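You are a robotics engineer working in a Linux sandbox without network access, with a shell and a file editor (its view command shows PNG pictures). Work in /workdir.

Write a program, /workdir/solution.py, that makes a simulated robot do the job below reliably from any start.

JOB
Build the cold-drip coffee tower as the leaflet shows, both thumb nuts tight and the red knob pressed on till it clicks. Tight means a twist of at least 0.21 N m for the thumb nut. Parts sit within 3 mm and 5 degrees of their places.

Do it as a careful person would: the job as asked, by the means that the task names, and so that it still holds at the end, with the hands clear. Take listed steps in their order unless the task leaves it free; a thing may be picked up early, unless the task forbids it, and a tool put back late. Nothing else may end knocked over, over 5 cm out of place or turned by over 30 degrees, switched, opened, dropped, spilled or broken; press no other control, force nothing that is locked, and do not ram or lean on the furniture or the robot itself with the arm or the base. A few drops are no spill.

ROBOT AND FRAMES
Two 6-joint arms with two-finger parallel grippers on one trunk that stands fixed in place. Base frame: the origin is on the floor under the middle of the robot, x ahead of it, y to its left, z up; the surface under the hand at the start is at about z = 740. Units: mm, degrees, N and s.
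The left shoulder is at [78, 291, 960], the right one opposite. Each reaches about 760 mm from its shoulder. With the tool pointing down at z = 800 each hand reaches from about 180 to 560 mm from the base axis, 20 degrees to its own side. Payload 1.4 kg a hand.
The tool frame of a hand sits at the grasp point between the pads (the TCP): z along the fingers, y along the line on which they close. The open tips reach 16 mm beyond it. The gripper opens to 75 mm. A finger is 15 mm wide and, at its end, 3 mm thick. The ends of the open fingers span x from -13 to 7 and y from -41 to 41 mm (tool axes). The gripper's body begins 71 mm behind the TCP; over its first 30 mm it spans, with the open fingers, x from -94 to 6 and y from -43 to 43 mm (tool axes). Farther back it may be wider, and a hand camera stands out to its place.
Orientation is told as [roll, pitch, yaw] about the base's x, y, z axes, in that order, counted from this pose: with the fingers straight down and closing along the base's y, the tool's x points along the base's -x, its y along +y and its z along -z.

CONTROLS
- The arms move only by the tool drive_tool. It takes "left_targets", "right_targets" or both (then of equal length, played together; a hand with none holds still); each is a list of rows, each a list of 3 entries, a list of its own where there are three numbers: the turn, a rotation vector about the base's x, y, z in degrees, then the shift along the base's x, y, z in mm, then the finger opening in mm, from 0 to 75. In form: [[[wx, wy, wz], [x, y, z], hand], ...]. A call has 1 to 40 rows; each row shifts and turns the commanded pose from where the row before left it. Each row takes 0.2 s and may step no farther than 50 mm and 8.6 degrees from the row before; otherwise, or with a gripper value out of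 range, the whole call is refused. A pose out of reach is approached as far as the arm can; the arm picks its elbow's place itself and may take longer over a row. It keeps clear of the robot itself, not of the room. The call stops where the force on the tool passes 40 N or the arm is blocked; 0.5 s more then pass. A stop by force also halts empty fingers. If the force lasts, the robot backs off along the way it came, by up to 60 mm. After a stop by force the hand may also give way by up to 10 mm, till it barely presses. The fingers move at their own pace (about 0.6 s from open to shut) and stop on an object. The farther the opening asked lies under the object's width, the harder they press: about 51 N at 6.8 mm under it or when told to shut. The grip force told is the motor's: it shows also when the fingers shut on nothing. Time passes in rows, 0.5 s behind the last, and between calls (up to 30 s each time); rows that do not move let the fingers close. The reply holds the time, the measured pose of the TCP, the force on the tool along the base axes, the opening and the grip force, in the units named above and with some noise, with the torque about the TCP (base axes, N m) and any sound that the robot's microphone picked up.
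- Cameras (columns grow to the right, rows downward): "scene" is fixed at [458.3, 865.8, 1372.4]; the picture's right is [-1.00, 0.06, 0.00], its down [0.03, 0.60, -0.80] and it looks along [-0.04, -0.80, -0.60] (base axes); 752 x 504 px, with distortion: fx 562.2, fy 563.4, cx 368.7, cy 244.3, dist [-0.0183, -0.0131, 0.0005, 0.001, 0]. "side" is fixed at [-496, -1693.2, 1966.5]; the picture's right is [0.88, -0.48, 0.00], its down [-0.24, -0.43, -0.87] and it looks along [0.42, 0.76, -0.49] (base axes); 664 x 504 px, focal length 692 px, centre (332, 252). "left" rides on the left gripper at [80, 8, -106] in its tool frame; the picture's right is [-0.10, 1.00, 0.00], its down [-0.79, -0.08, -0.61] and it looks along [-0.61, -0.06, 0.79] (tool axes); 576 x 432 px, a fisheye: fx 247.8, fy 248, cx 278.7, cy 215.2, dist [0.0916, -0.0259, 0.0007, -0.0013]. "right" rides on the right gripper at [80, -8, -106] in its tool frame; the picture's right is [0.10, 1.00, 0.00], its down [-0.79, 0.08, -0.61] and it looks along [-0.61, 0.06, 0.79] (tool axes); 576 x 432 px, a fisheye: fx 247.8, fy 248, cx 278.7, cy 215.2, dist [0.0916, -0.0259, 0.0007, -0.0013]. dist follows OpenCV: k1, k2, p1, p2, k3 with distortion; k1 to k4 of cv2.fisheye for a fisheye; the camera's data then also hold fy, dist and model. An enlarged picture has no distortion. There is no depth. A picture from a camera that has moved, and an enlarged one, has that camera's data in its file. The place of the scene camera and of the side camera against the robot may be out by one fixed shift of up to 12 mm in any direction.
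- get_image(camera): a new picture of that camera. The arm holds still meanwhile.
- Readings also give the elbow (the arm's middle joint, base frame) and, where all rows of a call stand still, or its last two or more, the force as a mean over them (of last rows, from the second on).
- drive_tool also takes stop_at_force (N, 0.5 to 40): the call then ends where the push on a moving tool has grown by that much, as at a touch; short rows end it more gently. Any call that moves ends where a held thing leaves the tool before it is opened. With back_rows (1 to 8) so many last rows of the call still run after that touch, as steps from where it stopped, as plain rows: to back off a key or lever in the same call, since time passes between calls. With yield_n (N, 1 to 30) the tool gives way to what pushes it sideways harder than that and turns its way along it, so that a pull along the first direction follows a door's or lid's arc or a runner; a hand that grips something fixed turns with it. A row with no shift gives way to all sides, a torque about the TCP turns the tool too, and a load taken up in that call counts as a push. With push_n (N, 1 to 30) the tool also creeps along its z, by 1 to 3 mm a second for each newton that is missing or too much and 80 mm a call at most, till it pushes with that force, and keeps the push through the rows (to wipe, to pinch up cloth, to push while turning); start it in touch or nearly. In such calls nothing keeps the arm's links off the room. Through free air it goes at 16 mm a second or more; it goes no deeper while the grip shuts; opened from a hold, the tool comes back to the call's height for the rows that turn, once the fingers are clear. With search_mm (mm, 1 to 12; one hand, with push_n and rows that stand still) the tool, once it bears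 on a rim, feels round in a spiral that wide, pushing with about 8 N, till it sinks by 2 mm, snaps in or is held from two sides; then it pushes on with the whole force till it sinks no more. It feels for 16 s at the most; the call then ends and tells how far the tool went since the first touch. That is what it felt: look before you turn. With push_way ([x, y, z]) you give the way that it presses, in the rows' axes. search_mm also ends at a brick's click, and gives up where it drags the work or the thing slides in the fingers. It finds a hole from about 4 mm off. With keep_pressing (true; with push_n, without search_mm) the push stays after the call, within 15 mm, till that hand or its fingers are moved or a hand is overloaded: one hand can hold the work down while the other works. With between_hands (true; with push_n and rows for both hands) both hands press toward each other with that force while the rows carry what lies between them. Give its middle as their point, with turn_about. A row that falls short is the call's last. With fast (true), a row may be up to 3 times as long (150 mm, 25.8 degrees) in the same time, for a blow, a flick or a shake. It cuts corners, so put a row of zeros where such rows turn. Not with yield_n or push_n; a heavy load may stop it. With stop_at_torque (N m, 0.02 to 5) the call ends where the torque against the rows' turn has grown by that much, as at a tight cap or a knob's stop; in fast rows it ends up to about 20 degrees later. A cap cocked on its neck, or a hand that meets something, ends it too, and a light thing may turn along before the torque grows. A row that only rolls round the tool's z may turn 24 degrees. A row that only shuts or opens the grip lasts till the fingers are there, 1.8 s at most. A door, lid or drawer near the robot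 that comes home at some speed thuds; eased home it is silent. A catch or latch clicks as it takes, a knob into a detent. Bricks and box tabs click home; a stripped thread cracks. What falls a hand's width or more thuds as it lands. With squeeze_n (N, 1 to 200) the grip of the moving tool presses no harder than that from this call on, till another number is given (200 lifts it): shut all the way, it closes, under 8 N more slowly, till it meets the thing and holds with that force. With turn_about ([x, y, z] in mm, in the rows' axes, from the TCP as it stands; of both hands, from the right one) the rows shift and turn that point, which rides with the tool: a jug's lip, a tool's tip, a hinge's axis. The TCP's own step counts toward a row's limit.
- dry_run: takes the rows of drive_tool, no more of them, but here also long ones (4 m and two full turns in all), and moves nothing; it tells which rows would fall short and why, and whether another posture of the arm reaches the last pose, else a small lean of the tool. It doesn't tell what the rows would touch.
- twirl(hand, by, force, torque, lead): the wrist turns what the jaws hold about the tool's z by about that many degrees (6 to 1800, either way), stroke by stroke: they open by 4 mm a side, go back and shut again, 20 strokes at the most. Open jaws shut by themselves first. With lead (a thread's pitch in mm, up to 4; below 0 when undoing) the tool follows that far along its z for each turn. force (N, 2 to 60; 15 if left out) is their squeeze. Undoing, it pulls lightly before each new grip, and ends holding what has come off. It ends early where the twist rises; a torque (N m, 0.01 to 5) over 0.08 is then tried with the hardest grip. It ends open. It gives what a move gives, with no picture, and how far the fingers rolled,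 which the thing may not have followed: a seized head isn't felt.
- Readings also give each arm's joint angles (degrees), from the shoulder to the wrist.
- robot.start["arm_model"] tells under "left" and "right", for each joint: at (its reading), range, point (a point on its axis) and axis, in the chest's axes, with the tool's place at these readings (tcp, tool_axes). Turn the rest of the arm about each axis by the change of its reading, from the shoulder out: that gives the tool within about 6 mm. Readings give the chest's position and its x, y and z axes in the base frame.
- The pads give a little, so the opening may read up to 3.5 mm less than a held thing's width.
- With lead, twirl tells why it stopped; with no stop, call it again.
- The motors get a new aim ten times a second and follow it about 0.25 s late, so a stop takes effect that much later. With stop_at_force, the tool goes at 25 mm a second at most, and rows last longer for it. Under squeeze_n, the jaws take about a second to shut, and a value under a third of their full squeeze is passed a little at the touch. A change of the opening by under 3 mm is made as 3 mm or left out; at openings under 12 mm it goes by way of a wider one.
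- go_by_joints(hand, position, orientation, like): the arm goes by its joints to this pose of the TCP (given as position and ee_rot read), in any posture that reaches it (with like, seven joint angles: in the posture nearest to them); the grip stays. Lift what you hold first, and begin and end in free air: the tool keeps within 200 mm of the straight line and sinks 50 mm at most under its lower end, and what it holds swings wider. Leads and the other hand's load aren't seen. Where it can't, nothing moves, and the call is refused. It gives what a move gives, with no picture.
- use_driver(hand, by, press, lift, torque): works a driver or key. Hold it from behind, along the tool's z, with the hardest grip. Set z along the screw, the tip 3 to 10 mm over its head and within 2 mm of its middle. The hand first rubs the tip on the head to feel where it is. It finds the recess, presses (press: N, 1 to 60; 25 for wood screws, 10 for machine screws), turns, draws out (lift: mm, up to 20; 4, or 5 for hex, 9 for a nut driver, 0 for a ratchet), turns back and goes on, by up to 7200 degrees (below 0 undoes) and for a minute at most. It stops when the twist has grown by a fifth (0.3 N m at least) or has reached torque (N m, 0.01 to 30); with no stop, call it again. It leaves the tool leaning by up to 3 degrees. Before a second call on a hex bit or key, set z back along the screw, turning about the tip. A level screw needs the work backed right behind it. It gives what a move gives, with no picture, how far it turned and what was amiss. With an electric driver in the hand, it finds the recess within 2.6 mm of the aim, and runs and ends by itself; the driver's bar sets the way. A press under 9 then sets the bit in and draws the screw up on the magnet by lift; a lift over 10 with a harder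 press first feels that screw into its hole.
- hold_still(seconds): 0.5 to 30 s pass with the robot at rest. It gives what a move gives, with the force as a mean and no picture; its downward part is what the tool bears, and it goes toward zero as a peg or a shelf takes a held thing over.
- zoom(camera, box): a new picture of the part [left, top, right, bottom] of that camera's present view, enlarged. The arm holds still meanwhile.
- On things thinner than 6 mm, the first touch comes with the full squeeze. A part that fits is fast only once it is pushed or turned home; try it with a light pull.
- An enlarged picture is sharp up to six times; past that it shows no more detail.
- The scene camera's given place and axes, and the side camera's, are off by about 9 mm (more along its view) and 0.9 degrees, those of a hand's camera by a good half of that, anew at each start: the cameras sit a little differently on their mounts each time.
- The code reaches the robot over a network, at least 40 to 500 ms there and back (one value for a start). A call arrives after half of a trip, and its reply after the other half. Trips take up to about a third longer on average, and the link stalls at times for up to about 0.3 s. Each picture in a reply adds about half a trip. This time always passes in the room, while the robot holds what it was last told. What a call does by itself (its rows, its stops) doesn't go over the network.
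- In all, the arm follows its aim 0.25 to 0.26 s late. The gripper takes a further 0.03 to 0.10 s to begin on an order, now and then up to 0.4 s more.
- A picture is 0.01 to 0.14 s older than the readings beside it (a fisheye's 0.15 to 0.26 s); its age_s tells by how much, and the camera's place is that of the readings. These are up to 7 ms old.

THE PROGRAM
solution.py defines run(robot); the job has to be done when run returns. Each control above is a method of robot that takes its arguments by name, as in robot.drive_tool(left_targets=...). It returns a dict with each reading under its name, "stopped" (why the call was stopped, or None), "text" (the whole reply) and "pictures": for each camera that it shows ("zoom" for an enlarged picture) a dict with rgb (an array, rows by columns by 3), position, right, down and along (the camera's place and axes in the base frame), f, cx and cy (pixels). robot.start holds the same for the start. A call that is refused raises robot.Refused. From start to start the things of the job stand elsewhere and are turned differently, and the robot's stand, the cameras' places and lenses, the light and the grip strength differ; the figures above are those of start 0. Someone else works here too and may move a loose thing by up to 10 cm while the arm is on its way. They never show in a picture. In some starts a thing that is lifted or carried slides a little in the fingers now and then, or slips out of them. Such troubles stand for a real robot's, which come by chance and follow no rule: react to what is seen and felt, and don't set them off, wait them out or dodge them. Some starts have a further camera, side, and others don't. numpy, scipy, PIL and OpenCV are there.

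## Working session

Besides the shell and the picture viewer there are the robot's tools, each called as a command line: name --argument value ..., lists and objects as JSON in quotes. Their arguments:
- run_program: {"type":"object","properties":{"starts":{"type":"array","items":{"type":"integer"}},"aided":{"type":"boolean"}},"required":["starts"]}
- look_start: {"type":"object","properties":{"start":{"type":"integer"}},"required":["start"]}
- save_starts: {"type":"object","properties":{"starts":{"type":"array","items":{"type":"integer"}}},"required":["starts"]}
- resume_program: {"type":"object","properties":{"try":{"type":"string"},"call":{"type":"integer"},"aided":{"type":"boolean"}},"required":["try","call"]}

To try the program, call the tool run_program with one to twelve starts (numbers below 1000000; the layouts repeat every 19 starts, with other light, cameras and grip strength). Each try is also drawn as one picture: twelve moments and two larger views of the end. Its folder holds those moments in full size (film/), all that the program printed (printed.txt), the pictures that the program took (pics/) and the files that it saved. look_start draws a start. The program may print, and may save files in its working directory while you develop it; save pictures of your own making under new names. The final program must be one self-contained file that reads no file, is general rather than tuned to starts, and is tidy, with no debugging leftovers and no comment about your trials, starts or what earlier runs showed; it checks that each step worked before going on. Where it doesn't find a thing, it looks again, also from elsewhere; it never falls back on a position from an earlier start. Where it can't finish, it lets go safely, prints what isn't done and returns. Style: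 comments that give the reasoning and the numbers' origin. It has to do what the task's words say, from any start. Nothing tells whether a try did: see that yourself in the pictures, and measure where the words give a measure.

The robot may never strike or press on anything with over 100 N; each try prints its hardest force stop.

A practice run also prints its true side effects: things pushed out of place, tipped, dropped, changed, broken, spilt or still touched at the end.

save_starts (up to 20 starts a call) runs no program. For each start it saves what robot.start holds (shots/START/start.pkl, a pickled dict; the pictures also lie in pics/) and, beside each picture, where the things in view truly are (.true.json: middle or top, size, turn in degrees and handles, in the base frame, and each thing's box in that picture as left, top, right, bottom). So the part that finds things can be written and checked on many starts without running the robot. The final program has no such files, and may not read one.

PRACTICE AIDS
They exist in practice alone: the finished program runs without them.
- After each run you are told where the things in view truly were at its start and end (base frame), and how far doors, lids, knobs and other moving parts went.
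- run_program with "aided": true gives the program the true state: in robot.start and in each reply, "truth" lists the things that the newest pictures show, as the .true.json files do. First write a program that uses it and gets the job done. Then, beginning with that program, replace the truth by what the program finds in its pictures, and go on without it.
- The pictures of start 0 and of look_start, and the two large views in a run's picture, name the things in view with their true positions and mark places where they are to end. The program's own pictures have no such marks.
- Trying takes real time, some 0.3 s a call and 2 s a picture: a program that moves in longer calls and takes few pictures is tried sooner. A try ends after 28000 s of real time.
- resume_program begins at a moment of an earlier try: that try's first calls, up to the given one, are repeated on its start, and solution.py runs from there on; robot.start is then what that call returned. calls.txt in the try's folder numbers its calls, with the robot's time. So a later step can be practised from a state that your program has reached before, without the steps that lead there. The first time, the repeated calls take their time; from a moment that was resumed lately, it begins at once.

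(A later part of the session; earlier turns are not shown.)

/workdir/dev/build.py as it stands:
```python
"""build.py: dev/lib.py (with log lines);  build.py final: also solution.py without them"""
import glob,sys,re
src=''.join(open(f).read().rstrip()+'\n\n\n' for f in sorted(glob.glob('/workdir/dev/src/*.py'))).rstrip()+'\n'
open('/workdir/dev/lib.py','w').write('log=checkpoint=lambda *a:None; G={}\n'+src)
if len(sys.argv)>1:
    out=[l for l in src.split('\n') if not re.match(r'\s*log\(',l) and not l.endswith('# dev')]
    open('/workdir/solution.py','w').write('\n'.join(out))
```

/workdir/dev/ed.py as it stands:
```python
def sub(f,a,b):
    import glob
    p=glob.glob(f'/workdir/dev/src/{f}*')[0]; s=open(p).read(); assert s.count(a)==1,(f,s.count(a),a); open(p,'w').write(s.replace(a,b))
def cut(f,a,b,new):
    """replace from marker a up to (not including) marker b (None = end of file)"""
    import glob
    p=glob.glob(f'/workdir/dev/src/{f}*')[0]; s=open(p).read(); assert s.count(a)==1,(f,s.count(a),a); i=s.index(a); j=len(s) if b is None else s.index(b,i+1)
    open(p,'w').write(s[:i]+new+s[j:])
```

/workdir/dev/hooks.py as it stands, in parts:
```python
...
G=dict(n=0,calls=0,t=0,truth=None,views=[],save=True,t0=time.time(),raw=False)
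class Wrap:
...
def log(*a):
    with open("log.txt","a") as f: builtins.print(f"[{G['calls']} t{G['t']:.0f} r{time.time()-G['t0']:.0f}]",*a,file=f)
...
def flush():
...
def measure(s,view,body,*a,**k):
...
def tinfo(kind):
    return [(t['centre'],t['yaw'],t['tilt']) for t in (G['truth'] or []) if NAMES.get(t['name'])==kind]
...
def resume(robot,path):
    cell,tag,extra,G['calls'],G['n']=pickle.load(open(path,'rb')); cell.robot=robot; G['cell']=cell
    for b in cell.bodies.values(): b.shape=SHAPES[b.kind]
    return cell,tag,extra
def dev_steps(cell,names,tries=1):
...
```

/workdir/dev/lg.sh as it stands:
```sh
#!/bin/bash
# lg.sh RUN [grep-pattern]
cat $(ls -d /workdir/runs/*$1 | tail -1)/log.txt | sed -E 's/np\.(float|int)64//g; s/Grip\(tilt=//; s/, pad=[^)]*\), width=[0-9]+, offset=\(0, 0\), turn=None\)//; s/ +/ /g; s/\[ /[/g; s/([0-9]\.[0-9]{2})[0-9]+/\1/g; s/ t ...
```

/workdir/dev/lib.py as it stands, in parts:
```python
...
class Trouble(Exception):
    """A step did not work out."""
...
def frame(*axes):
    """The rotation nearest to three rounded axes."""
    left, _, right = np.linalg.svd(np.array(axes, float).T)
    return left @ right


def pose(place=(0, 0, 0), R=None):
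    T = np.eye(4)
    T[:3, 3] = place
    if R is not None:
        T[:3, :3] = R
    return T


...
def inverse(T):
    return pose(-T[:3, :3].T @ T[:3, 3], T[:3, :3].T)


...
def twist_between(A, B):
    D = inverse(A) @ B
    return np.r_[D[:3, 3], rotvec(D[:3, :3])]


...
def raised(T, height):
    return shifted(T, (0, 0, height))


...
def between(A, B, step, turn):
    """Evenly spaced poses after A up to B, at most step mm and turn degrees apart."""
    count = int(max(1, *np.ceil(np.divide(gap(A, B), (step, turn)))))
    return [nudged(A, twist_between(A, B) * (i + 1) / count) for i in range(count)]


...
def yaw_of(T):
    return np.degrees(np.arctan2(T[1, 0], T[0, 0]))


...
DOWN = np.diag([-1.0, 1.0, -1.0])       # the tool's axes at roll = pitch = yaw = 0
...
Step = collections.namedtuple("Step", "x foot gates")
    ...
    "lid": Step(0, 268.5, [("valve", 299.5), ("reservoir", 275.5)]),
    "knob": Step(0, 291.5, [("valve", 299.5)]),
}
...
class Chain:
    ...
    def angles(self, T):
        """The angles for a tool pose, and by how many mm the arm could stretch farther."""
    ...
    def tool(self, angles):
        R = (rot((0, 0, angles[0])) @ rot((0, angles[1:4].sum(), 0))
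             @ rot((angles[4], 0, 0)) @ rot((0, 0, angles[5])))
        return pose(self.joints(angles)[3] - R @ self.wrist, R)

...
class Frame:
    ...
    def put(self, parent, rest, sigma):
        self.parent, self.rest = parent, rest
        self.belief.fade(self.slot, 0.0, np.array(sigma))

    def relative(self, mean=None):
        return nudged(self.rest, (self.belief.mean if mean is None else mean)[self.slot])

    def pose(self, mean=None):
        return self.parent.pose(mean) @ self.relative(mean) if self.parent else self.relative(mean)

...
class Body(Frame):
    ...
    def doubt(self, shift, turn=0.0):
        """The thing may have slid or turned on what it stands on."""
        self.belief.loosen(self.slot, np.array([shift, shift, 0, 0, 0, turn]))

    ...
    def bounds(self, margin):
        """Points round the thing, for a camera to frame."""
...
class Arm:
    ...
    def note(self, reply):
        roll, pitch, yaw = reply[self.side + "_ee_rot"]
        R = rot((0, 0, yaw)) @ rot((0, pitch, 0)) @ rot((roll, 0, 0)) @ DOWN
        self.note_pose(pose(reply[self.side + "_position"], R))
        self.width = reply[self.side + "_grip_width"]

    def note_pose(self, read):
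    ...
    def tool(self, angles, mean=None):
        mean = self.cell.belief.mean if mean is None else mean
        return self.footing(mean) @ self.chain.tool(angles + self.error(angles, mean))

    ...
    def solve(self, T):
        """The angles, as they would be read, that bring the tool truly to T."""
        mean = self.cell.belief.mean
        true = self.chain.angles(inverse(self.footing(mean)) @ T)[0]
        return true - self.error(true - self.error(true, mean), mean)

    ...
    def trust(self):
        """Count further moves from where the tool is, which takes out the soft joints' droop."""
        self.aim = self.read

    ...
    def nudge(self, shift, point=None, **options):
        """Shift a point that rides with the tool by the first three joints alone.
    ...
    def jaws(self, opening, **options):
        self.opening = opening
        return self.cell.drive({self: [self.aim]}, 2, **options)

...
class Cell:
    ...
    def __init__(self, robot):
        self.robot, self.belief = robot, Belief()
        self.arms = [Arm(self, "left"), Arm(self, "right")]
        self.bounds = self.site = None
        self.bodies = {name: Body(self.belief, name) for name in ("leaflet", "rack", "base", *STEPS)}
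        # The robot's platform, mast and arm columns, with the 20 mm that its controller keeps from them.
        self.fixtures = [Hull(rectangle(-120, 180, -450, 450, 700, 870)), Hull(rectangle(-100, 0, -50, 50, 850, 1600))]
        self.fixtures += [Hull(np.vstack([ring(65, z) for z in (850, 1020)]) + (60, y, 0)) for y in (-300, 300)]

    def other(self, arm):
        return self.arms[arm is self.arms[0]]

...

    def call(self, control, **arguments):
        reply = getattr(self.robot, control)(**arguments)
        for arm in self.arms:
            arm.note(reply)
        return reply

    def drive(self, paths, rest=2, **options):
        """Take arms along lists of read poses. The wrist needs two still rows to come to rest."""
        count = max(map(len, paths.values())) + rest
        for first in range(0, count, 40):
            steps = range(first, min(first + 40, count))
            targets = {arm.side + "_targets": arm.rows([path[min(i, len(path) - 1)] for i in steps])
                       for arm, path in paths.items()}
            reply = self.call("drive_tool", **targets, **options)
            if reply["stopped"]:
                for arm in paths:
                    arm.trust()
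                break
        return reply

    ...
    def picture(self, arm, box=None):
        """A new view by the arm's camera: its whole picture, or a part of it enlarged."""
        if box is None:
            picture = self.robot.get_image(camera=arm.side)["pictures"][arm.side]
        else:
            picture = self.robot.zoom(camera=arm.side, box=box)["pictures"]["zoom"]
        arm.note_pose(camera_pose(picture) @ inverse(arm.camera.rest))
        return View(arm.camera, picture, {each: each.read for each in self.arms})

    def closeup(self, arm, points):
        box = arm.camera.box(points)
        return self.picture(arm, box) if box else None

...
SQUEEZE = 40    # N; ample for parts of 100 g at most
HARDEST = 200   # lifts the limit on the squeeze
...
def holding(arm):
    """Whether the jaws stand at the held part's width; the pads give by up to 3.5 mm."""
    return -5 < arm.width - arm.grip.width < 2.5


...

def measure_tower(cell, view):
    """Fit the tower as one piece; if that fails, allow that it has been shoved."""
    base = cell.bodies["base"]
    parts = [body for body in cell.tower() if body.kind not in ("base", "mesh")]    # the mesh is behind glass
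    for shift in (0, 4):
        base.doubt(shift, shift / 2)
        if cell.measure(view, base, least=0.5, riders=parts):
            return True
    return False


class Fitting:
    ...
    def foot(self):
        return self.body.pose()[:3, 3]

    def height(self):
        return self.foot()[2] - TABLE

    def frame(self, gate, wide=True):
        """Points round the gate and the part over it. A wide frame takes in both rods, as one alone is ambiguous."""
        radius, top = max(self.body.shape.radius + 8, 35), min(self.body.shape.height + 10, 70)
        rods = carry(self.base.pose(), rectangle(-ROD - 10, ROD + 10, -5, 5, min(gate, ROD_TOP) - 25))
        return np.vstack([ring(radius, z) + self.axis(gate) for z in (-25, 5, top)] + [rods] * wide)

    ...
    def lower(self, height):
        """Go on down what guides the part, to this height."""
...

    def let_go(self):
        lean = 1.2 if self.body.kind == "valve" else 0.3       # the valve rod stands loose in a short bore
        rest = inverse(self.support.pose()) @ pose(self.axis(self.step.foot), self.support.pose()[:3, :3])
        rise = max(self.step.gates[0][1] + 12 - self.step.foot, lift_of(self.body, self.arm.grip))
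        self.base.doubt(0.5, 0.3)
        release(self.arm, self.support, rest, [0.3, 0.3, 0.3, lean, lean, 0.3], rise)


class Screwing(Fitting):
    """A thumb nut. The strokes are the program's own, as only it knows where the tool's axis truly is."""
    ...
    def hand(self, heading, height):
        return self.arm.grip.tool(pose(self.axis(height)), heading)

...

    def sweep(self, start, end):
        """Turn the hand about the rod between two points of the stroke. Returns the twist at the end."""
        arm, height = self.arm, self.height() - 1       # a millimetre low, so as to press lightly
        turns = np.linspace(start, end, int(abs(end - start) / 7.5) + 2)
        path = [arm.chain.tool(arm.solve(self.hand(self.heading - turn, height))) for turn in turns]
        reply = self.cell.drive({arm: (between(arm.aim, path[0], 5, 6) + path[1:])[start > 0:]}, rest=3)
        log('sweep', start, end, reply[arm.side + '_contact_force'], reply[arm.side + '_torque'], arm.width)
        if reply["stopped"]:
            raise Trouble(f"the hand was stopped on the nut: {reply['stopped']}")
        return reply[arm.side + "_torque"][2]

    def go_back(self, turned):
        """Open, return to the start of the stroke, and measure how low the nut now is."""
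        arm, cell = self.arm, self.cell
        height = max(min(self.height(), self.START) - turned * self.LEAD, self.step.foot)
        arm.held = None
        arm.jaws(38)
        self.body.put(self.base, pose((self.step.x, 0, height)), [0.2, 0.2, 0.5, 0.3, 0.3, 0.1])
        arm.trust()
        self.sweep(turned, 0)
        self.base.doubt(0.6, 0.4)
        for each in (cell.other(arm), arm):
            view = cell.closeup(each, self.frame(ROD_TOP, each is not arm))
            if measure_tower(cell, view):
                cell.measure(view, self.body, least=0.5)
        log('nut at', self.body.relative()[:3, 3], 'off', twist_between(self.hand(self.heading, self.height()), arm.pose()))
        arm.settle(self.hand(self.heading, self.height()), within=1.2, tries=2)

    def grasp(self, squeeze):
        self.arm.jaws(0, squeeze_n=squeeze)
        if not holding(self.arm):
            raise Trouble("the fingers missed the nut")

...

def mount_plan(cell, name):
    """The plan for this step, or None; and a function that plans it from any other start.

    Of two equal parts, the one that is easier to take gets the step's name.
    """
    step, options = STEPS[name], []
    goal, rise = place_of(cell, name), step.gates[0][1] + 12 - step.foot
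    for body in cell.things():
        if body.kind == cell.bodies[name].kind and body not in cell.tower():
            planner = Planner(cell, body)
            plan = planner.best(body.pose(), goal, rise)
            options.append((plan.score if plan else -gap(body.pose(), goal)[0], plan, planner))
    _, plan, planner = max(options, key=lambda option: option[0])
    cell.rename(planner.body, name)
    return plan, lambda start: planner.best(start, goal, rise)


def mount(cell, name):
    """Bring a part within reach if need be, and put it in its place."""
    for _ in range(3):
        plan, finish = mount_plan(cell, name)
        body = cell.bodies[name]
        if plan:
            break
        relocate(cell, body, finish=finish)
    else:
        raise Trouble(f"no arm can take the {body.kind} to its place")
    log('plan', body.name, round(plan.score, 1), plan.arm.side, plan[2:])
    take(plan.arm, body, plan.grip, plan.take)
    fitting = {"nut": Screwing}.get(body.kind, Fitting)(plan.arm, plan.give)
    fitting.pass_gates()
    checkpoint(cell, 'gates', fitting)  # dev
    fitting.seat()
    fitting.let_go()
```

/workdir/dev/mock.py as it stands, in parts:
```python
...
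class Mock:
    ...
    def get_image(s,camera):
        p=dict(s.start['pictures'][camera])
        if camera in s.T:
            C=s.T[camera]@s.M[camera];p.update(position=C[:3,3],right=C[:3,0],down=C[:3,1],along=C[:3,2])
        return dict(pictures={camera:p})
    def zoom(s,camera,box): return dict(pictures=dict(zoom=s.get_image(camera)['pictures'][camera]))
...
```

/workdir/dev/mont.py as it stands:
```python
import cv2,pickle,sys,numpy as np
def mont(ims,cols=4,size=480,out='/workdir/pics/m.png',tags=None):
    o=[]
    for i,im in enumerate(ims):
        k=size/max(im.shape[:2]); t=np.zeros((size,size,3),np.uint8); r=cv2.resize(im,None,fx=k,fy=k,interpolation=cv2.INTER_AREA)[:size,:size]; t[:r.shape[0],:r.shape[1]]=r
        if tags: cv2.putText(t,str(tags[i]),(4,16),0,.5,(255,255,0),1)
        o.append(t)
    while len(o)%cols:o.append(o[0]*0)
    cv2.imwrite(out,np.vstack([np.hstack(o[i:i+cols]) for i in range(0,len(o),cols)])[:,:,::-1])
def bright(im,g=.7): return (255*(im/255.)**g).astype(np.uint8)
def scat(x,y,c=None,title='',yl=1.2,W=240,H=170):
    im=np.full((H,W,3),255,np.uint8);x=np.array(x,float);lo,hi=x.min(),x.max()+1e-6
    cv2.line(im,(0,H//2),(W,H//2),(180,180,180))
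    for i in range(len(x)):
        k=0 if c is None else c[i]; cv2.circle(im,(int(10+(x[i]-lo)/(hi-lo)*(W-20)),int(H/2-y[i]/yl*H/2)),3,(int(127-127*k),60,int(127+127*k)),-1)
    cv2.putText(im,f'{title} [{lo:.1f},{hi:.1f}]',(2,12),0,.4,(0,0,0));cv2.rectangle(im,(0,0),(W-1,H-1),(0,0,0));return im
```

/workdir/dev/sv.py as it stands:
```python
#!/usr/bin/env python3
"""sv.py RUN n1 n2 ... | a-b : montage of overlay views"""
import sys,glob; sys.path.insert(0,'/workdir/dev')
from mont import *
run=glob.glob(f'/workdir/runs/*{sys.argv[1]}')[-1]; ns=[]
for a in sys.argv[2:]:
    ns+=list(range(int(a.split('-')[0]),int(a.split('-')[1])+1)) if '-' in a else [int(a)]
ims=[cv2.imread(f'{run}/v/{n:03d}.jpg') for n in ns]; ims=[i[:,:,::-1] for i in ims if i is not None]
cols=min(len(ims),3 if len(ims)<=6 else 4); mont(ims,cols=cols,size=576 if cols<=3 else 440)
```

resume_program --try "021_start10" --call 505 --aided true

```text
start 10: the program crashed; ended at 910 s after 32 calls; force stops 0; side effects: none; picture: runs/024_start10/film.png
truly, at the start (base frame, mm): dripper base middle [370.0, 101.0, 852.0], turned -78.0 degrees; long spacer middle [540.0, 449.0, 800.0], turned -90.0 degrees; short spacer middle [540.0, 349.0, 785.0], turned -90.0 degrees; walnut shelf middle [450.0, 339.0, 746.0], turned -84.0 degrees; long spacer middle [540.0, 399.0, 800.0], turned -90.0 degrees; short spacer middle [541.0, 299.0, 785.0], turned -90.0 degrees; walnut shelf middle [335.0, 333.0, 746.0], turned -115.0 degrees; coffee carafe middle [549.0, 39.0, 777.0], turned -107.0 degrees; filter cup middle [530.0, 177.0, 773.0], turned 0.0 degrees; mesh filter middle [367.0, -320.0, 754.0], turned 64.0 degrees; shower disc middle [324.0, -67.0, 748.0], turned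 -115.0 degrees; seat collar middle [475.0, -82.0, 748.0], turned -43.0 degrees; water reservoir middle [508.0, -237.0, 779.0], turned -83.0 degrees; valve rod middle [541.0, 249.0, 799.0], turned -90.0 degrees; reservoir lid middle [365.0, -213.0, 748.0], turned 52.0 degrees; thumb nut middle [467.0, 516.0, 747.0], turned -89.0 degrees
truly, at the end (base frame, mm): dripper base middle [286.0, -5.0, 852.0], turned -83.0 degrees; long spacer middle [293.0, -67.0, 808.0], turned -169.0 degrees; short spacer middle [293.0, -66.0, 905.0], turned -150.0 degrees; walnut shelf middle [286.0, -5.0, 946.0], turned -83.0 degrees; long spacer middle [279.0, 56.0, 808.0], turned 157.0 degrees; short spacer middle [279.0, 57.0, 905.0], turned -134.0 degrees; walnut shelf middle [286.0, -5.0, 864.0], turned 97.0 degrees; coffee carafe middle [287.0, -4.0, 795.0], turned -77.0 degrees; filter cup middle [286.0, -6.0, 877.0], turned -77.0 degrees; mesh filter middle [285.0, -7.0, 887.0], turned 123.0 degrees; shower disc middle [287.0, -6.0, 911.0], turned -145.0 degrees; seat collar middle [285.0, -5.0, 953.0], turned -29.0 degrees; water reservoir middle [508.0, -237.0, 779.0], turned -83.0 degrees; valve rod middle [541.0, 249.0, 799.0], turned -90.0 degrees; reservoir lid middle [365.0, -213.0, 748.0], turned 52.0 degrees; thumb nut middle [279.0, 57.0, 966.0], turned 87.0 degrees
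Traceback (most recent call last):
  File "solution.py", line 7, in run
    dev_steps(cell,['nut 1','reservoir','valve','lid'],2)
    ~~~~~~~~~^^^^^^^^^^^^^^^^^^^^^^^^^^^^^^^^^^^^^^^^^^^^
  File "/workdir/dev/hooks.py", line 107, in dev_steps
    else: mount(cell,name)
          ~~~~~^^^^^^^^^^^
  File "/workdir/dev/lib.py", line 2186, in mount
    fitting.seat()
    ~~~~~~~~~~~~^^
  File "/workdir/dev/lib.py", line 2137, in seat
    self.go_back(turn)
    ~~~~~~~~~~~~^^^^^^
  File "/workdir/dev/lib.py", line 2103, in go_back
    self.sweep(turned, 0)
    ~~~~~~~~~~^^^^^^^^^^^
  File "/workdir/dev/lib.py", line 2089, in sweep
    reply = self.cell.drive({arm: (between(arm.aim, path[0], 5, 6) + path[1:])[start > 0:]}, rest=3)
                                  ~~~~~~~~~~~~~~~~~~~~~~~~~~~~~~~~~~~~~~~~~~~~^^^^^^^^^^^^
TypeError: slice indices must be integers or None or have an __index__ method
```

```bash
cd /workdir; cat > /tmp/e.py <<'E'
import sys; sys.path.insert(0,'/workdir/dev')
from ed import *
sub('80',"(between(arm.aim, path[0], 5, 6) + path[1:])[start > 0:]","between(arm.aim, path[0], 5, 6) + path[1:]")
sub('80',"self.height() - 1       # a millimetre low, so as to press lightly","self.height() - (end > start)    # a millimetre low when screwing, to press lightly")
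E
python3 /tmp/e.py; python3 dev/build.py; python3 -m pyflakes dev/lib.py 2>&1 | head
```

```text
python3.13: No module named pyflakes
```

resume_program --try "021_start10" --call 505 --aided true

```text
start 10: the program ran to its end; ended at 1457 s after 348 calls; force stops 1, the hardest at 40 N; side effects: none; picture: runs/025_start10/film.png
truly, at the start (base frame, mm): dripper base middle [370.0, 101.0, 852.0], turned -78.0 degrees; long spacer middle [540.0, 449.0, 800.0], turned -90.0 degrees; short spacer middle [540.0, 349.0, 785.0], turned -90.0 degrees; walnut shelf middle [450.0, 339.0, 746.0], turned -84.0 degrees; long spacer middle [540.0, 399.0, 800.0], turned -90.0 degrees; short spacer middle [541.0, 299.0, 785.0], turned -90.0 degrees; walnut shelf middle [335.0, 333.0, 746.0], turned -115.0 degrees; coffee carafe middle [549.0, 39.0, 777.0], turned -107.0 degrees; filter cup middle [530.0, 177.0, 773.0], turned 0.0 degrees; mesh filter middle [367.0, -320.0, 754.0], turned 64.0 degrees; shower disc middle [324.0, -67.0, 748.0], turned -115.0 degrees; seat collar middle [475.0, -82.0, 748.0], turned -43.0 degrees; water reservoir middle [508.0, -237.0, 779.0], turned -83.0 degrees; valve rod middle [541.0, 249.0, 799.0], turned -90.0 degrees; reservoir lid middle [365.0, -213.0, 748.0], turned 52.0 degrees; thumb nut middle [467.0, 516.0, 747.0], turned -89.0 degrees
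truly, at the end (base frame, mm): dripper base middle [287.0, -5.0, 852.0], turned -84.0 degrees; long spacer middle [293.0, -67.0, 808.0], turned -170.0 degrees; short spacer middle [293.0, -66.0, 905.0], turned -150.0 degrees; walnut shelf middle [287.0, -5.0, 946.0], turned -84.0 degrees; long spacer middle [281.0, 57.0, 808.0], turned 156.0 degrees; short spacer middle [281.0, 57.0, 905.0], turned -135.0 degrees; walnut shelf middle [287.0, -5.0, 864.0], turned 96.0 degrees; coffee carafe middle [287.0, -4.0, 795.0], turned -78.0 degrees; filter cup middle [287.0, -6.0, 877.0], turned -78.0 degrees; mesh filter middle [286.0, -6.0, 887.0], turned 122.0 degrees; shower disc middle [288.0, -6.0, 911.0], turned -146.0 degrees; seat collar middle [287.0, -4.0, 953.0], turned -30.0 degrees; water reservoir middle [288.0, -4.0, 977.0], turned -36.0 degrees; valve rod middle [288.0, -4.0, 991.0], turned -152.0 degrees; reservoir lid middle [288.0, -3.0, 1017.0], turned 84.0 degrees; thumb nut middle [281.0, 57.0, 959.0], turned -152.0 degrees
```

```bash
cd /workdir; W=230 dev/lg.sh 025_start10 | grep -E 'plan|sweep|nut at|twist|SOUND|STOPPED|TROUBLE' | cut -c1-110 | awk 'NR<=8 || NR>44' | head -60;  W=230 dev/lg.sh 025_start10 | sed -n '/CP knob/,$p' | grep -E 'press|inspect|down|STOPPED|SOUND|lick' | cut -c1-170
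```

```text
[509 r17] plan nut 1 9.3 left (0, tip=4.5, (105), (60))
[518 r37] sweep 70 -80
[533 r88] sweep 0 150.0 [-0.2, -2.1, 2.4] [-0.02, -0.19, 0.05] 26.5
[535 r93] sweep 150.0 0 [1.0, -0.3, 0.7] [-0.01, 0.0, 0.0] 37.4
[536 r94] nut at [61.95 -0.16 218.76] off [-0.13 1.34 1.54 -0.27 -0.25 0.91]
[540 r110] sweep 0 150.0 [-0.5, -2.4, 1.2] [0.0, -0.22, 0.04] 26.5
[542 r115] sweep 150.0 0 [1.6, -1.2, 0.8] [0.01, 0.03, 0.01] 37.8
[543 r116] nut at [61.92 -0.18 218.44] off [-0.81 0.62 1.1 -0.51 0.1 1.26]
[613 r408] sweep 0 150.0 [-0.8, -2.6, 2.2] [0.02, -0.12, 0.15] 27.3
[615 r414] sweep 150.0 0 [2.3, -1.3, 0.0] [0.0, 0.05, 0.0] 38.2
[616 r415] nut at [61.89 -0.2 212.14] off [-0.58 1.05 0.65 -0.68 -0.03 0.53]
[619 r423] sweep 0 7 [0.2, 0.2, 2.5] [0.16, 0.23, 0.25] 26.9
[620 r428] sweep 7 14 [-1.0, 1.1, -0.1] [0.07, 0.22, 0.21] 26.5
[622 r431] sweep 14 0 [0.8, 0.2, 0.0] [-0.01, 0.03, -0.02] 37.4
[623 r432] nut at [61.89 -0.19 212.24] off [-0.92 -0.42 2.06 -0.25 -0.09 1.09]
[624 r434] twist 0.18 40 212.23
[626 r440] sweep 0 7 [-0.2, -0.4, 0.6] [0.2, 0.29, 0.29] 26.9
[627 r445] sweep 7 14 [-0.6, 0.2, -0.3] [0.14, 0.25, 0.41] 26.9
[629 r449] sweep 14 0 [1.5, -1.3, 0.0] [0.01, 0.0, -0.01] 37.8
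[630 r451] nut at [61.84 -0.26 212.29] off [-1.22 1.25 1.23 -0.27 -0.22 0.9 ]
[631 r451] twist 0.3 200 212.29
[632 r452] plan reservoir 26.3 right (45, tip=52, (0), (45))
[659 r515] plan valve 25.9 left (45, tip=77, (0), (-60))
[695 r591] plan lid 17.8 right (32, tip=8.5, (15), (45))
[764 r732] plan 17.13 right (25, tip=3, (45), (45))
[811 r840] SOUND heard snap
[850 r967] STOPPED drive_tool stopped in row 1 (right hand): the force on the tool passed its limit at 40 N (t
[784 r766] down [-1.2, -2.1, -1.4]
[786 r770] inspect [0.5 0.96 -3.19] lean 1.0 yaw -50.5
[789 r777] inspect [0.32 0.72 -3.97] lean 1.1 yaw -50.6
[789 r777] press [-1. 0.1 0.9] [0.01, 0.03, 0.04] [0.17 0.77 -0.43 0.54 0.11 0.27] ['stopped', 'text', 't', 'truth', 'pictures']
[792 r784] inspect [0.64 1.12 -7.1 ] lean 1.8 yaw -50.5
[792 r784] press [-0.5 -0.9 -1.7] [0.01, 0.01, 0.02] [0.1 0.47 -0.24 0.48 0.02 0.19] ['stopped', 'text', 't', 'truth', 'pictures']
[795 r792] inspect [1.4 1.95 -7.81] lean 1.5 yaw -50.7
[795 r792] press [-0.6 -0.8 2.4] [-0.03, 0.0, 0.0] [0.07 0.61 -0.3 0.96 -0.01 0.17] ['stopped', 'text', 't', 'truth', 'pictures']
[798 r800] inspect [1.48 1.93 -7.92] lean 1.6 yaw -50.8
[798 r800] press [-1.7 -2. 3.6] [0.03, -0.01, 0.0] [0.19 0.52 0.19 0.69 0.01 0.18] ['stopped', 'text', 't', 'truth', 'pictures']
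[801 r810] inspect [1.63 2.14 -8.27] lean 1.3 yaw -50.9
[801 r810] press [0. -0.2 9.8] [-0.04, 0.05, 0.0] [0.15 0.76 0.18 0.92 -0.01 0.14] ['stopped', 'text', 't', 'truth', 'pictures']
[804 r818] inspect [1.69 2.11 -8.55] lean 1.1 yaw -50.9
[804 r818] press [-1.3 -2.4 10.1] [-0.03, 0.03, 0.02] [0.12 0.86 0.29 0.96 -0.02 0.12] ['stopped', 'text', 't', 'truth', 'pictures']
[807 r827] inspect [1.78 2.2 -8.92] lean 0.7 yaw -50.9
[807 r827] press [-1.2 -0.9 14.1] [-0.08, 0.03, 0.0] [0.09 1.42 -0.17 1.73 -0.08 0.11] ['stopped', 'text', 't', 'truth', 'pictures']
[810 r835] inspect [0.95 1.56 -8.66] lean 1.0 yaw -52.6
[810 r835] press [-2. -2.3 14.9] [-0.01, 0.07, 0.03] [0. 1.16 0.49 1.38 -0.05 0.1 ] ['stopped', 'text', 't', 'truth', 'pictures']
[811 r840] SOUND heard snap
[813 r844] inspect [0.55 1.12 -9.37] lean 1.2 yaw -52.4
[813 r844] press [-1.7 -2.9 16. ] [-0.11, 0.07, 0.02] [0.02 1.53 0.05 2.03 -0.11 0.01] ['stopped', 'text', 't', 'heard', 'truth', 'pictures']
[816 r853] inspect [1.58 2.01 -10.01] lean 1.2 yaw -51.5
[816 r853] press [-1.4 -1.6 19.7] [-0.1, 0.05, 0.0] [0.03 1.72 0.09 2.27 -0.07 0.11] ['stopped', 'text', 't', 'truth', 'pictures']
[819 r860] inspect [1.39 1.82 -10.05] lean 1.4 yaw -51.4
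[819 r860] press [-2.7 -2.1 21.3] [-0.08, 0.03, 0.02] [0.06 1.44 0.7 2.12 -0.09 0.04] ['stopped', 'text', 't', 'truth', 'pictures']
[822 r869] inspect [0.81 1.38 -9.94] lean 1.5 yaw -52.9
[822 r869] press [-1.7 -2.4 22.9] [-0.13, 0.0, -0.01] [0.17 1.6 0.49 2.57 -0.05 0.12] ['stopped', 'text', 't', 'truth', 'pictures']
[825 r879] inspect [0.6 1.26 -9.97] lean 1.5 yaw -52.8
[825 r879] press [-2.1 -2.5 23.7] [-0.1, 0.06, 0.0] [0.05 1.57 0.63 2.65 -0.15 0.08] ['stopped', 'text', 't', 'truth', 'pictures']
[828 r890] inspect [2.38 3.08 -10.29] lean 1.9 yaw -50.4
[828 r890] press [-3.1 -3.7 21.9] [-0.02, -0.04, 0.01] [0.07 1.52 0.75 3.06 -0.15 0.1 ] ['stopped', 'text', 't', 'truth', 'pictures']
[831 r901] inspect [1.98 2.7 -10. ] lean 1.8 yaw -50.9
[831 r901] press [-1.6 -2.5 24.7] [-0.08, -0.01, 0.0] [0.03 1.83 0.43 3.56 -0.19 0.04] ['stopped', 'text', 't', 'truth', 'pictures']
[834 r911] inspect [2.01 2.79 -10.01] lean 2.2 yaw -51.2
[834 r911] press [-2.1 -2.9 27.4] [-0.05, 0.01, 0.03] [-0.01 1.96 0.53 3.82 -0.22 0. ] ['stopped', 'text', 't', 'truth', 'pictures']
[837 r921] inspect [2.26 2.9 -10.12] lean 2.4 yaw -51.3
[837 r921] press [-3.5 -5.2 26.9] [0.02, -0.03, 0.02] [0.07 1.89 0.87 3.95 -0.22 -0.01] ['stopped', 'text', 't', 'truth', 'pictures']
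[840 r930] inspect [2.29 3.02 -10.06] lean 2.3 yaw -51.3
[840 r930] press [-2.3 -3.3 31.3] [-0.06, -0.04, 0.0] [0.05 1.83 1.23 4.08 -0.16 0.11] ['stopped', 'text', 't', 'truth', 'pictures']
[843 r942] inspect [2.39 3.24 -10.18] lean 2.8 yaw -51.2
[843 r942] press [-3.9 -3.3 26.9] [0.08, -0.05, -0.03] [-0.02 2.06 0.8 4.78 -0.31 0.03] ['stopped', 'text', 't', 'truth', 'pictures']
[846 r953] inspect [2.64 3.44 -10.48] lean 2.8 yaw -51.3
[846 r953] press [-3.3 -2.8 31.5] [-0.05, -0.03, 0.04] [0.11 2.09 1.02 4.95 -0.24 -0.03] ['stopped', 'text', 't', 'truth', 'pictures']
[849 r963] inspect [2.53 3.53 -10.5 ] lean 2.8 yaw -51.2
[849 r963] press [-3. -2.7 33.8] [-0.05, -0.03, 0.02] [0.01 2.23 0.94 5.28 -0.31 0.03] ['stopped', 'text', 't', 'truth', 'pictures']
[850 r967] STOPPED drive_tool stopped in row 1 (right hand): the force on the tool passed its limit at 40 N (the readings are from after the stop); the commanded pose is 
```

```bash
cd /workdir
cat > /tmp/e.py <<'E'
import sys; sys.path.insert(0,'/workdir/dev')
from ed import *
sub('20','Step(0, 291.5, [("valve", 299.5)])','Step(0, 289.7, [("valve", 299.5)])')
sub('60','''        self.bounds = self.site = None
''','''        self.bounds = self.site = None
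        self.sounds = []
''')
sub('60','''    def call(self, control, **arguments):
        reply = getattr(self.robot, control)(**arguments)
        for arm in self.arms:
            arm.note(reply)
        return reply
''','''    def call(self, control, **arguments):
        reply = getattr(self.robot, control)(**arguments)
        self.sounds.append(str(reply.get("heard", "")))
        return reply
''')
sub('60','''            reply = self.call("drive_tool", **targets, **options)
''','''            reply = self.call("drive_tool", **targets, **options)
            for arm in self.arms:
                arm.note(reply)
''')
sub('60','self.robot.get_image(camera=arm.side)','self.call("get_image", camera=arm.side)')
sub('60','self.robot.zoom(camera=arm.side, box=box)','self.call("zoom", camera=arm.side, box=box)')
sub('50','''        self.width = reply[self.side + "_grip_width"]
''','''        self.width, self.twist = reply[self.side + "_grip_width"], reply[self.side + "_torque"][2]
        self.force = np.array(reply.get(self.side + "_mean force", reply[self.side + "_contact_force"]))
''')
sub('80','''def mount_plan(cell, name):''','''class Pressing(Fitting):
    """The knob. It slides onto the valve rod freely but for the last 2 mm."""

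    MOST = 33   # N; push fits need 30 at the most, and a call stops at 40

    def seat(self):
        arm, cell = self.arm, self.cell
        self.lower(self.step.foot + 3)
        eased, since = raised(arm.aim, -2.5), len(cell.sounds)

        def clicked():
            return any(word in sound for sound in cell.sounds[since:] for word in ("snap", "click"))

        for _ in range(30):
            if clicked() or arm.force[2] > self.MOST:
                break
            # The soft arm turns part of a push aside, which could tip the tower, so it gives way to that.
            stopped = arm.nudge((*np.clip(0.4 * arm.force[:2], -1.5, 1.5), -2), self.foot(), rest=3)["stopped"]
            log('press', arm.force, self.height())
            if stopped:
                eased = arm.aim
                break
        cell.drive({arm: between(arm.aim, eased, 5, 6)})
        if not clicked():
            raise Trouble("the knob does not click")


def mount_plan(cell, name):''')
sub('80','{"nut": Screwing}','{"nut": Screwing, "knob": Pressing}')
sub('80','''    def let_go(self):
        lean = 1.2''','''    def check(self):
        """Measure the part where it was left, with an open mind. Returns how far it is off its place, or None."""
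        cell, body = self.cell, self.body
        rest, seen = body.rest, False
        body.put(body.parent, rest, [1.5, 1.5, 2, 3, 3, 1])
        self.base.doubt(0.6, 0.4)
        for arm in (cell.other(self.arm), self.arm):
            view = cell.closeup(arm, np.vstack([self.frame(self.step.foot, arm is not self.arm), body.bounds(5)]))
            if measure_tower(cell, view, but=body):
                seen |= cell.measure(view, body, least=0.5)
        log('check', seen, twist_between(rest, body.relative()), np.sqrt(np.diag(cell.belief.cov)[body.slot]))
        return twist_between(rest, body.relative()) if seen else None

    def let_go(self):
        lean = 1.2''')
sub('80','''def measure_tower(cell, view):''','''def measure_tower(cell, view, but=None):''')
sub('80','''if body.kind not in ("base", "mesh")]    # the mesh is behind glass''','''if body.kind not in ("base", "mesh") and body is not but]''')
sub('80','''    fitting.let_go()''','''    fitting.let_go()
    fitting.check()''')
E
python3 /tmp/e.py; python3 dev/build.py; cat > solution.py <<'E'
import sys; sys.path.insert(0,'/workdir/dev')
from hooks import *
def tighten(self,squeeze):
    arm=self.arm; log('drag',self.drag)
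    for sq in (40,200,200):
        self.grasp(sq); turned=0
        for k in range(10):
            t=self.sweep(turned,turned+5); turned+=5
            r=self.cell.call('hold_still',seconds=1)
            log('T',sq,turned,'read',round(yaw_of(arm.read@inverse(pose(R=DOWN))),1),'lag',(arm.chain.angles(arm.aim)[0]-arm.angles)[5].round(2),t,r[arm.side+'_torque'][2],arm.force,G['last'][arm.side+'_grip_force'],tinfo('nut'),tinfo('base'))
        self.go_back(turned)
    r=self.cell.call('twirl',hand=arm.side,by=60,force=15,lead=1.25,torque=0.3); log(r['text'][-200:],tinfo('nut')); arm.note(r); arm.opening=arm.width
    return 1
def run(robot):
    robot=Wrap(robot); G['verbose']=1; G['raw']=True
    cell,tag,f=resume(robot,'/workdir/runs/021_start10/cp/0505.pkl'); cell.sounds=[]
    f.seat(); f.let_go(); f.check()
    Screwing.tighten=tighten
    dev_steps(cell,['nut 1'],1)
    flush()
E
```

```text
(no output)
```

resume_program --try "021_start10" --call 505 --aided true

```text
start 10: the program ran to its end; ended at 1159 s after 125 calls; force stops 0; side effects: cd nut0 is still touched; picture: runs/026_start10/film.png
truly, at the start (base frame, mm): dripper base middle [370.0, 101.0, 852.0], turned -78.0 degrees; long spacer middle [540.0, 449.0, 800.0], turned -90.0 degrees; short spacer middle [540.0, 349.0, 785.0], turned -90.0 degrees; walnut shelf middle [450.0, 339.0, 746.0], turned -84.0 degrees; long spacer middle [540.0, 399.0, 800.0], turned -90.0 degrees; short spacer middle [541.0, 299.0, 785.0], turned -90.0 degrees; walnut shelf middle [335.0, 333.0, 746.0], turned -115.0 degrees; coffee carafe middle [549.0, 39.0, 777.0], turned -107.0 degrees; filter cup middle [530.0, 177.0, 773.0], turned 0.0 degrees; mesh filter middle [367.0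, -320.0, 754.0], turned 64.0 degrees; shower disc middle [324.0, -67.0, 748.0], turned -115.0 degrees; seat collar middle [475.0, -82.0, 748.0], turned -43.0 degrees; water reservoir middle [508.0, -237.0, 779.0], turned -83.0 degrees; valve rod middle [541.0, 249.0, 799.0], turned -90.0 degrees; reservoir lid middle [365.0, -213.0, 748.0], turned 52.0 degrees; thumb nut middle [467.0, 516.0, 747.0], turned -89.0 degrees
truly, at the end (base frame, mm): dripper base middle [286.0, -4.0, 852.0], turned -83.0 degrees; long spacer middle [294.0, -66.0, 808.0], turned -169.0 degrees; short spacer middle [293.0, -66.0, 905.0], turned -149.0 degrees; walnut shelf middle [286.0, -5.0, 946.0], turned -83.0 degrees; long spacer middle [279.0, 57.0, 808.0], turned 157.0 degrees; short spacer middle [279.0, 57.0, 905.0], turned -134.0 degrees; walnut shelf middle [286.0, -5.0, 864.0], turned 97.0 degrees; coffee carafe middle [287.0, -4.0, 795.0], turned -77.0 degrees; filter cup middle [286.0, -6.0, 877.0], turned -76.0 degrees; mesh filter middle [285.0, -6.0, 887.0], turned 123.0 degrees; shower disc middle [286.0, -5.0, 911.0], turned -145.0 degrees; seat collar middle [285.0, -4.0, 953.0], turned -29.0 degrees; water reservoir middle [508.0, -237.0, 779.0], turned -83.0 degrees; valve rod middle [541.0, 249.0, 799.0], turned -90.0 degrees; reservoir lid middle [365.0, -213.0, 748.0], turned 52.0 degrees; thumb nut middle [279.0, 57.0, 959.0], turned -140.0 degrees
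```

```bash
cd /workdir; W=330 dev/lg.sh 026_start10 | grep -E '\] T |check|drag|nut at|SOUND|STOPPED|TROUBLE|rolled|strokes|stopped|twist' | sed -E 's/ off .*//' | cut -c1-190
```

```text
[511 r14] check True [0.49 0.7 0.27 -0.29 0.04 0. ] [0.15 0.15 0.09 0.15 0.14 1. ]
[540 r86] nut at [62.15 -0.33 219.41]
[546 r117] nut at [62.03 -0.12 218.78]
[553 r152] nut at [62. -0.12 218.47]
[559 r187] nut at [62. -0.08 218.07]
[566 r222] nut at [61.98 -0.09 217.62]
[573 r256] nut at [61.98 -0.08 217.13]
[579 r289] nut at [61.97 -0.08 216.62]
[584 r321] nut at [61.98 -0.07 216.11]
[591 r355] nut at [61.96 -0.08 215.59]
[598 r389] nut at [61.97 -0.07 215.08]
[603 r427] nut at [61.97 -0.06 214.53]
[608 r463] nut at [61.97 -0.07 214. ]
[614 r501] nut at [61.97 -0.07 213.46]
[620 r538] nut at [61.99 -0.05 212.97]
[626 r571] nut at [61.99 -0.11 212.6 ]
[630 r592] STOPPED drive_tool stopped in row 19 (left hand): the held thing left the tool; the commanded pose is now the measured one
[630 r592] TROUBLE nut 1 the hand was stopped on the nut: stopped in row 19 (left hand): the held thing left the tool; the commanded pose is now the measured one
```

```bash
cd /workdir; cat > /tmp/e.py <<'E'
import sys; sys.path.insert(0,'/workdir/dev')
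from ed import *
cut('80','    def sweep(self, start, end):','    def go_back(self','''    def sweep(self, start, end):
        """Turn the hand about the rod between two points of the stroke. Returns whether nothing stopped it."""
        arm, height = self.arm, self.height() - (end > start)    # a millimetre low when screwing, to press lightly
        turns = np.linspace(start, end, int(abs(end - start) / 7.5) + 2)
        path = [arm.chain.tool(arm.solve(self.hand(self.heading - turn, height))) for turn in turns]
        reply = self.cell.drive({arm: between(arm.aim, path[0], 5, 6) + path[1:]}, rest=3)
        log('sweep', start, end, arm.force, arm.twist, arm.width)
        return not reply["stopped"]

''')
cut('80','    def grasp(self, squeeze):','''    def let_go(self):
        self.arm.trust()''','''    def stroke(self, squeeze, step, patience):
        """Grip and turn by steps, till the twist has been up for so many of them. Returns the twists that were up.

        Pads that slip on the nut soon walk off it, so the steps are short where it may be home.
        """
        arm, turned, twists = self.arm, 0, []
        arm.jaws(0, squeeze_n=squeeze)
        while holding(arm) and turned < self.span and len(twists) < patience and min(twists[-2:] or [0]) < self.TIGHT:
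            start, turned = turned, min(turned + step, self.span)
            if not self.sweep(start, turned):
                break
            twist = arm.twist - np.median(self.drag or [0])
            (twists if twist > 0.1 else self.drag).append(twist if twist > 0.1 else arm.twist)
        self.go_back(turned)
        return twists

    def seat(self):
        """Run the nut down, which takes six turns, and tighten it with the hardest grip."""
        self.arm.nudge((0, 0, self.START - 1 - self.height()), self.foot(), stop_at_force=6)
        for _ in range(int(3200 / self.span)):
            near = self.height() - self.span * self.LEAD < self.step.foot + 1.5
            if self.stroke(SQUEEZE, 22 if near else self.span, 1) and near:
                break
        for _ in range(4):
            twists = self.stroke(HARDEST, 6, 6)
            log('twists', twists, self.body.relative()[2, 3])
            if max(twists, default=0) > self.TIGHT and self.height() < self.step.foot + 2:
                return
        raise Trouble("the nut does not come tight")

''')
E
python3 /tmp/e.py; python3 dev/build.py; cat > solution.py <<'E'
import sys; sys.path.insert(0,'/workdir/dev')
from hooks import *
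_s=Screwing.stroke
def stroke(self,squeeze,step,patience):
    if squeeze!=200: return _s(self,squeeze,step,patience)
    arm=self.arm; log('drag',np.array(self.drag))
    for sq in (40,200,200):
        arm.jaws(0,squeeze_n=sq); turned=0
        for k in range(7):
            ok=self.sweep(turned,turned+5); turned+=5; t=arm.twist
            r=self.cell.call('hold_still',seconds=1)
            log('T',sq,turned,'read',round(yaw_of(arm.read@inverse(pose(R=DOWN))),1),'lag',(arm.chain.angles(arm.aim)[0]-arm.angles)[5].round(2),t,r[arm.side+'_torque'][2],arm.force,G['last'][arm.side+'_grip_force'],tinfo('nut'),tinfo('base'))
            if not ok: break
        self.go_back(turned)
    r=self.cell.call('twirl',hand=arm.side,by=60,force=15,lead=1.25,torque=0.3); log(r['text'][-200:],tinfo('nut')); arm.note(r); arm.opening=arm.width
    return [1]
def run(robot):
    robot=Wrap(robot); G['verbose']=1; G['raw']=True
    cell,tag,f=resume(robot,'/workdir/runs/021_start10/cp/0505.pkl'); cell.sounds=[]
    f.seat(); f.let_go(); f.check()
    Screwing.stroke=stroke
    dev_steps(cell,['nut 1'],1)
    flush()
E
python3 dev/sv.py 026_start10 $(ls runs/026_start10/v/*.jpg | tail -3 | sed -E 's/.*\/0*([0-9]+).jpg/\1/')
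```

```text
(no output)
```

View /workdir/pics/m.png

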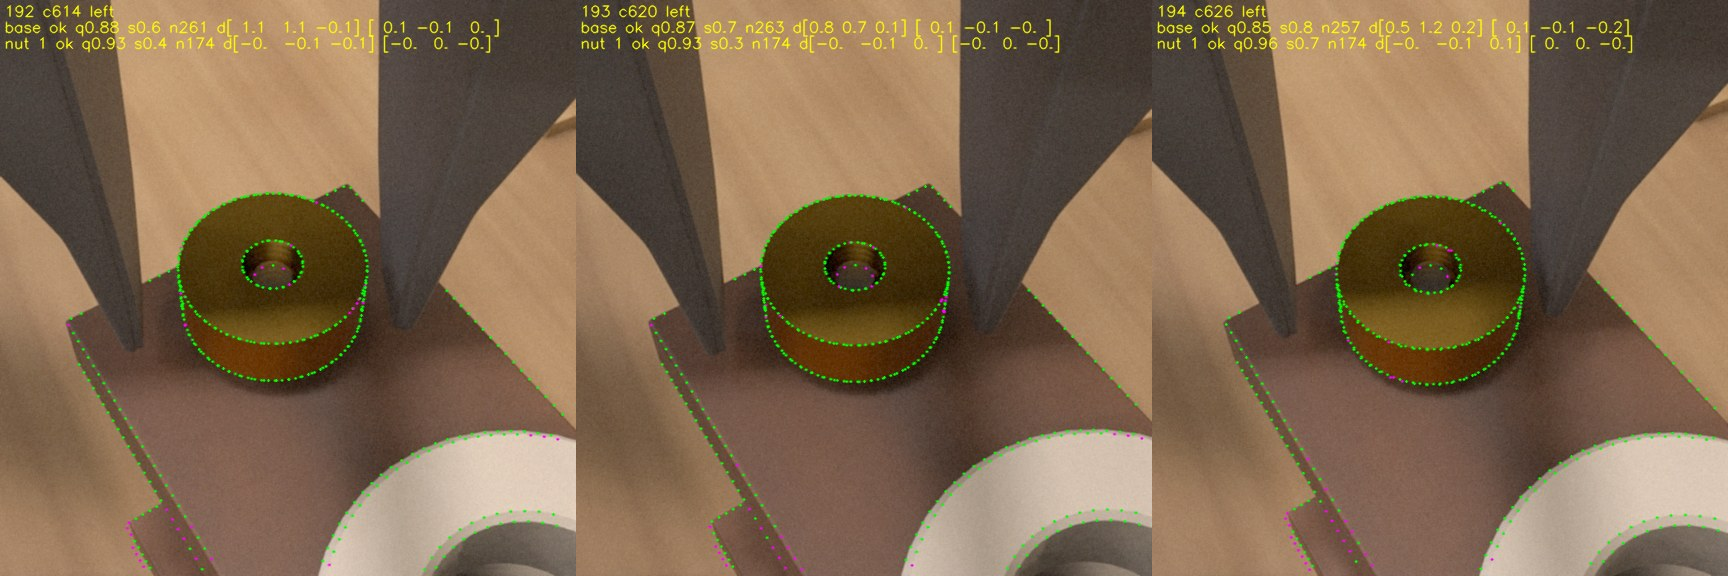

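resume_program --try "021_start10" --call 505 --aided true

```text
start 10: the program ran to its end; ended at 1258 s after 195 calls; force stops 0; side effects: none; picture: runs/027_start10/film.png
truly, at the start (base frame, mm): dripper base middle [370.0, 101.0, 852.0], turned -78.0 degrees; long spacer middle [540.0, 449.0, 800.0], turned -90.0 degrees; short spacer middle [540.0, 349.0, 785.0], turned -90.0 degrees; walnut shelf middle [450.0, 339.0, 746.0], turned -84.0 degrees; long spacer middle [540.0, 399.0, 800.0], turned -90.0 degrees; short spacer middle [541.0, 299.0, 785.0], turned -90.0 degrees; walnut shelf middle [335.0, 333.0, 746.0], turned -115.0 degrees; coffee carafe middle [549.0, 39.0, 777.0], turned -107.0 degrees; filter cup middle [530.0, 177.0, 773.0], turned 0.0 degrees; mesh filter middle [367.0, -320.0, 754.0], turned 64.0 degrees; shower disc middle [324.0, -67.0, 748.0], turned -115.0 degrees; seat collar middle [475.0, -82.0, 748.0], turned -43.0 degrees; water reservoir middle [508.0, -237.0, 779.0], turned -83.0 degrees; valve rod middle [541.0, 249.0, 799.0], turned -90.0 degrees; reservoir lid middle [365.0, -213.0, 748.0], turned 52.0 degrees; thumb nut middle [467.0, 516.0, 747.0], turned -89.0 degrees
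truly, at the end (base frame, mm): dripper base middle [228.0, -5.0, 852.0], turned -136.0 degrees; long spacer middle [183.0, -48.0, 808.0], turned 138.0 degrees; short spacer middle [183.0, -48.0, 905.0], turned 158.0 degrees; walnut shelf middle [227.0, -5.0, 946.0], turned -136.0 degrees; long spacer middle [272.0, 38.0, 808.0], turned 104.0 degrees; short spacer middle [272.0, 38.0, 905.0], turned 173.0 degrees; walnut shelf middle [227.0, -5.0, 864.0], turned 44.0 degrees; coffee carafe middle [228.0, -5.0, 795.0], turned -130.0 degrees; filter cup middle [227.0, -5.0, 877.0], turned -129.0 degrees; mesh filter middle [226.0, -6.0, 887.0], turned 72.0 degrees; shower disc middle [227.0, -6.0, 911.0], turned 163.0 degrees; seat collar middle [227.0, -4.0, 953.0], turned -81.0 degrees; water reservoir middle [508.0, -237.0, 779.0], turned -83.0 degrees; valve rod middle [541.0, 249.0, 799.0], turned -90.0 degrees; reservoir lid middle [365.0, -213.0, 748.0], turned 52.0 degrees; thumb nut middle [272.0, 38.0, 959.0], turned 143.0 degrees
```

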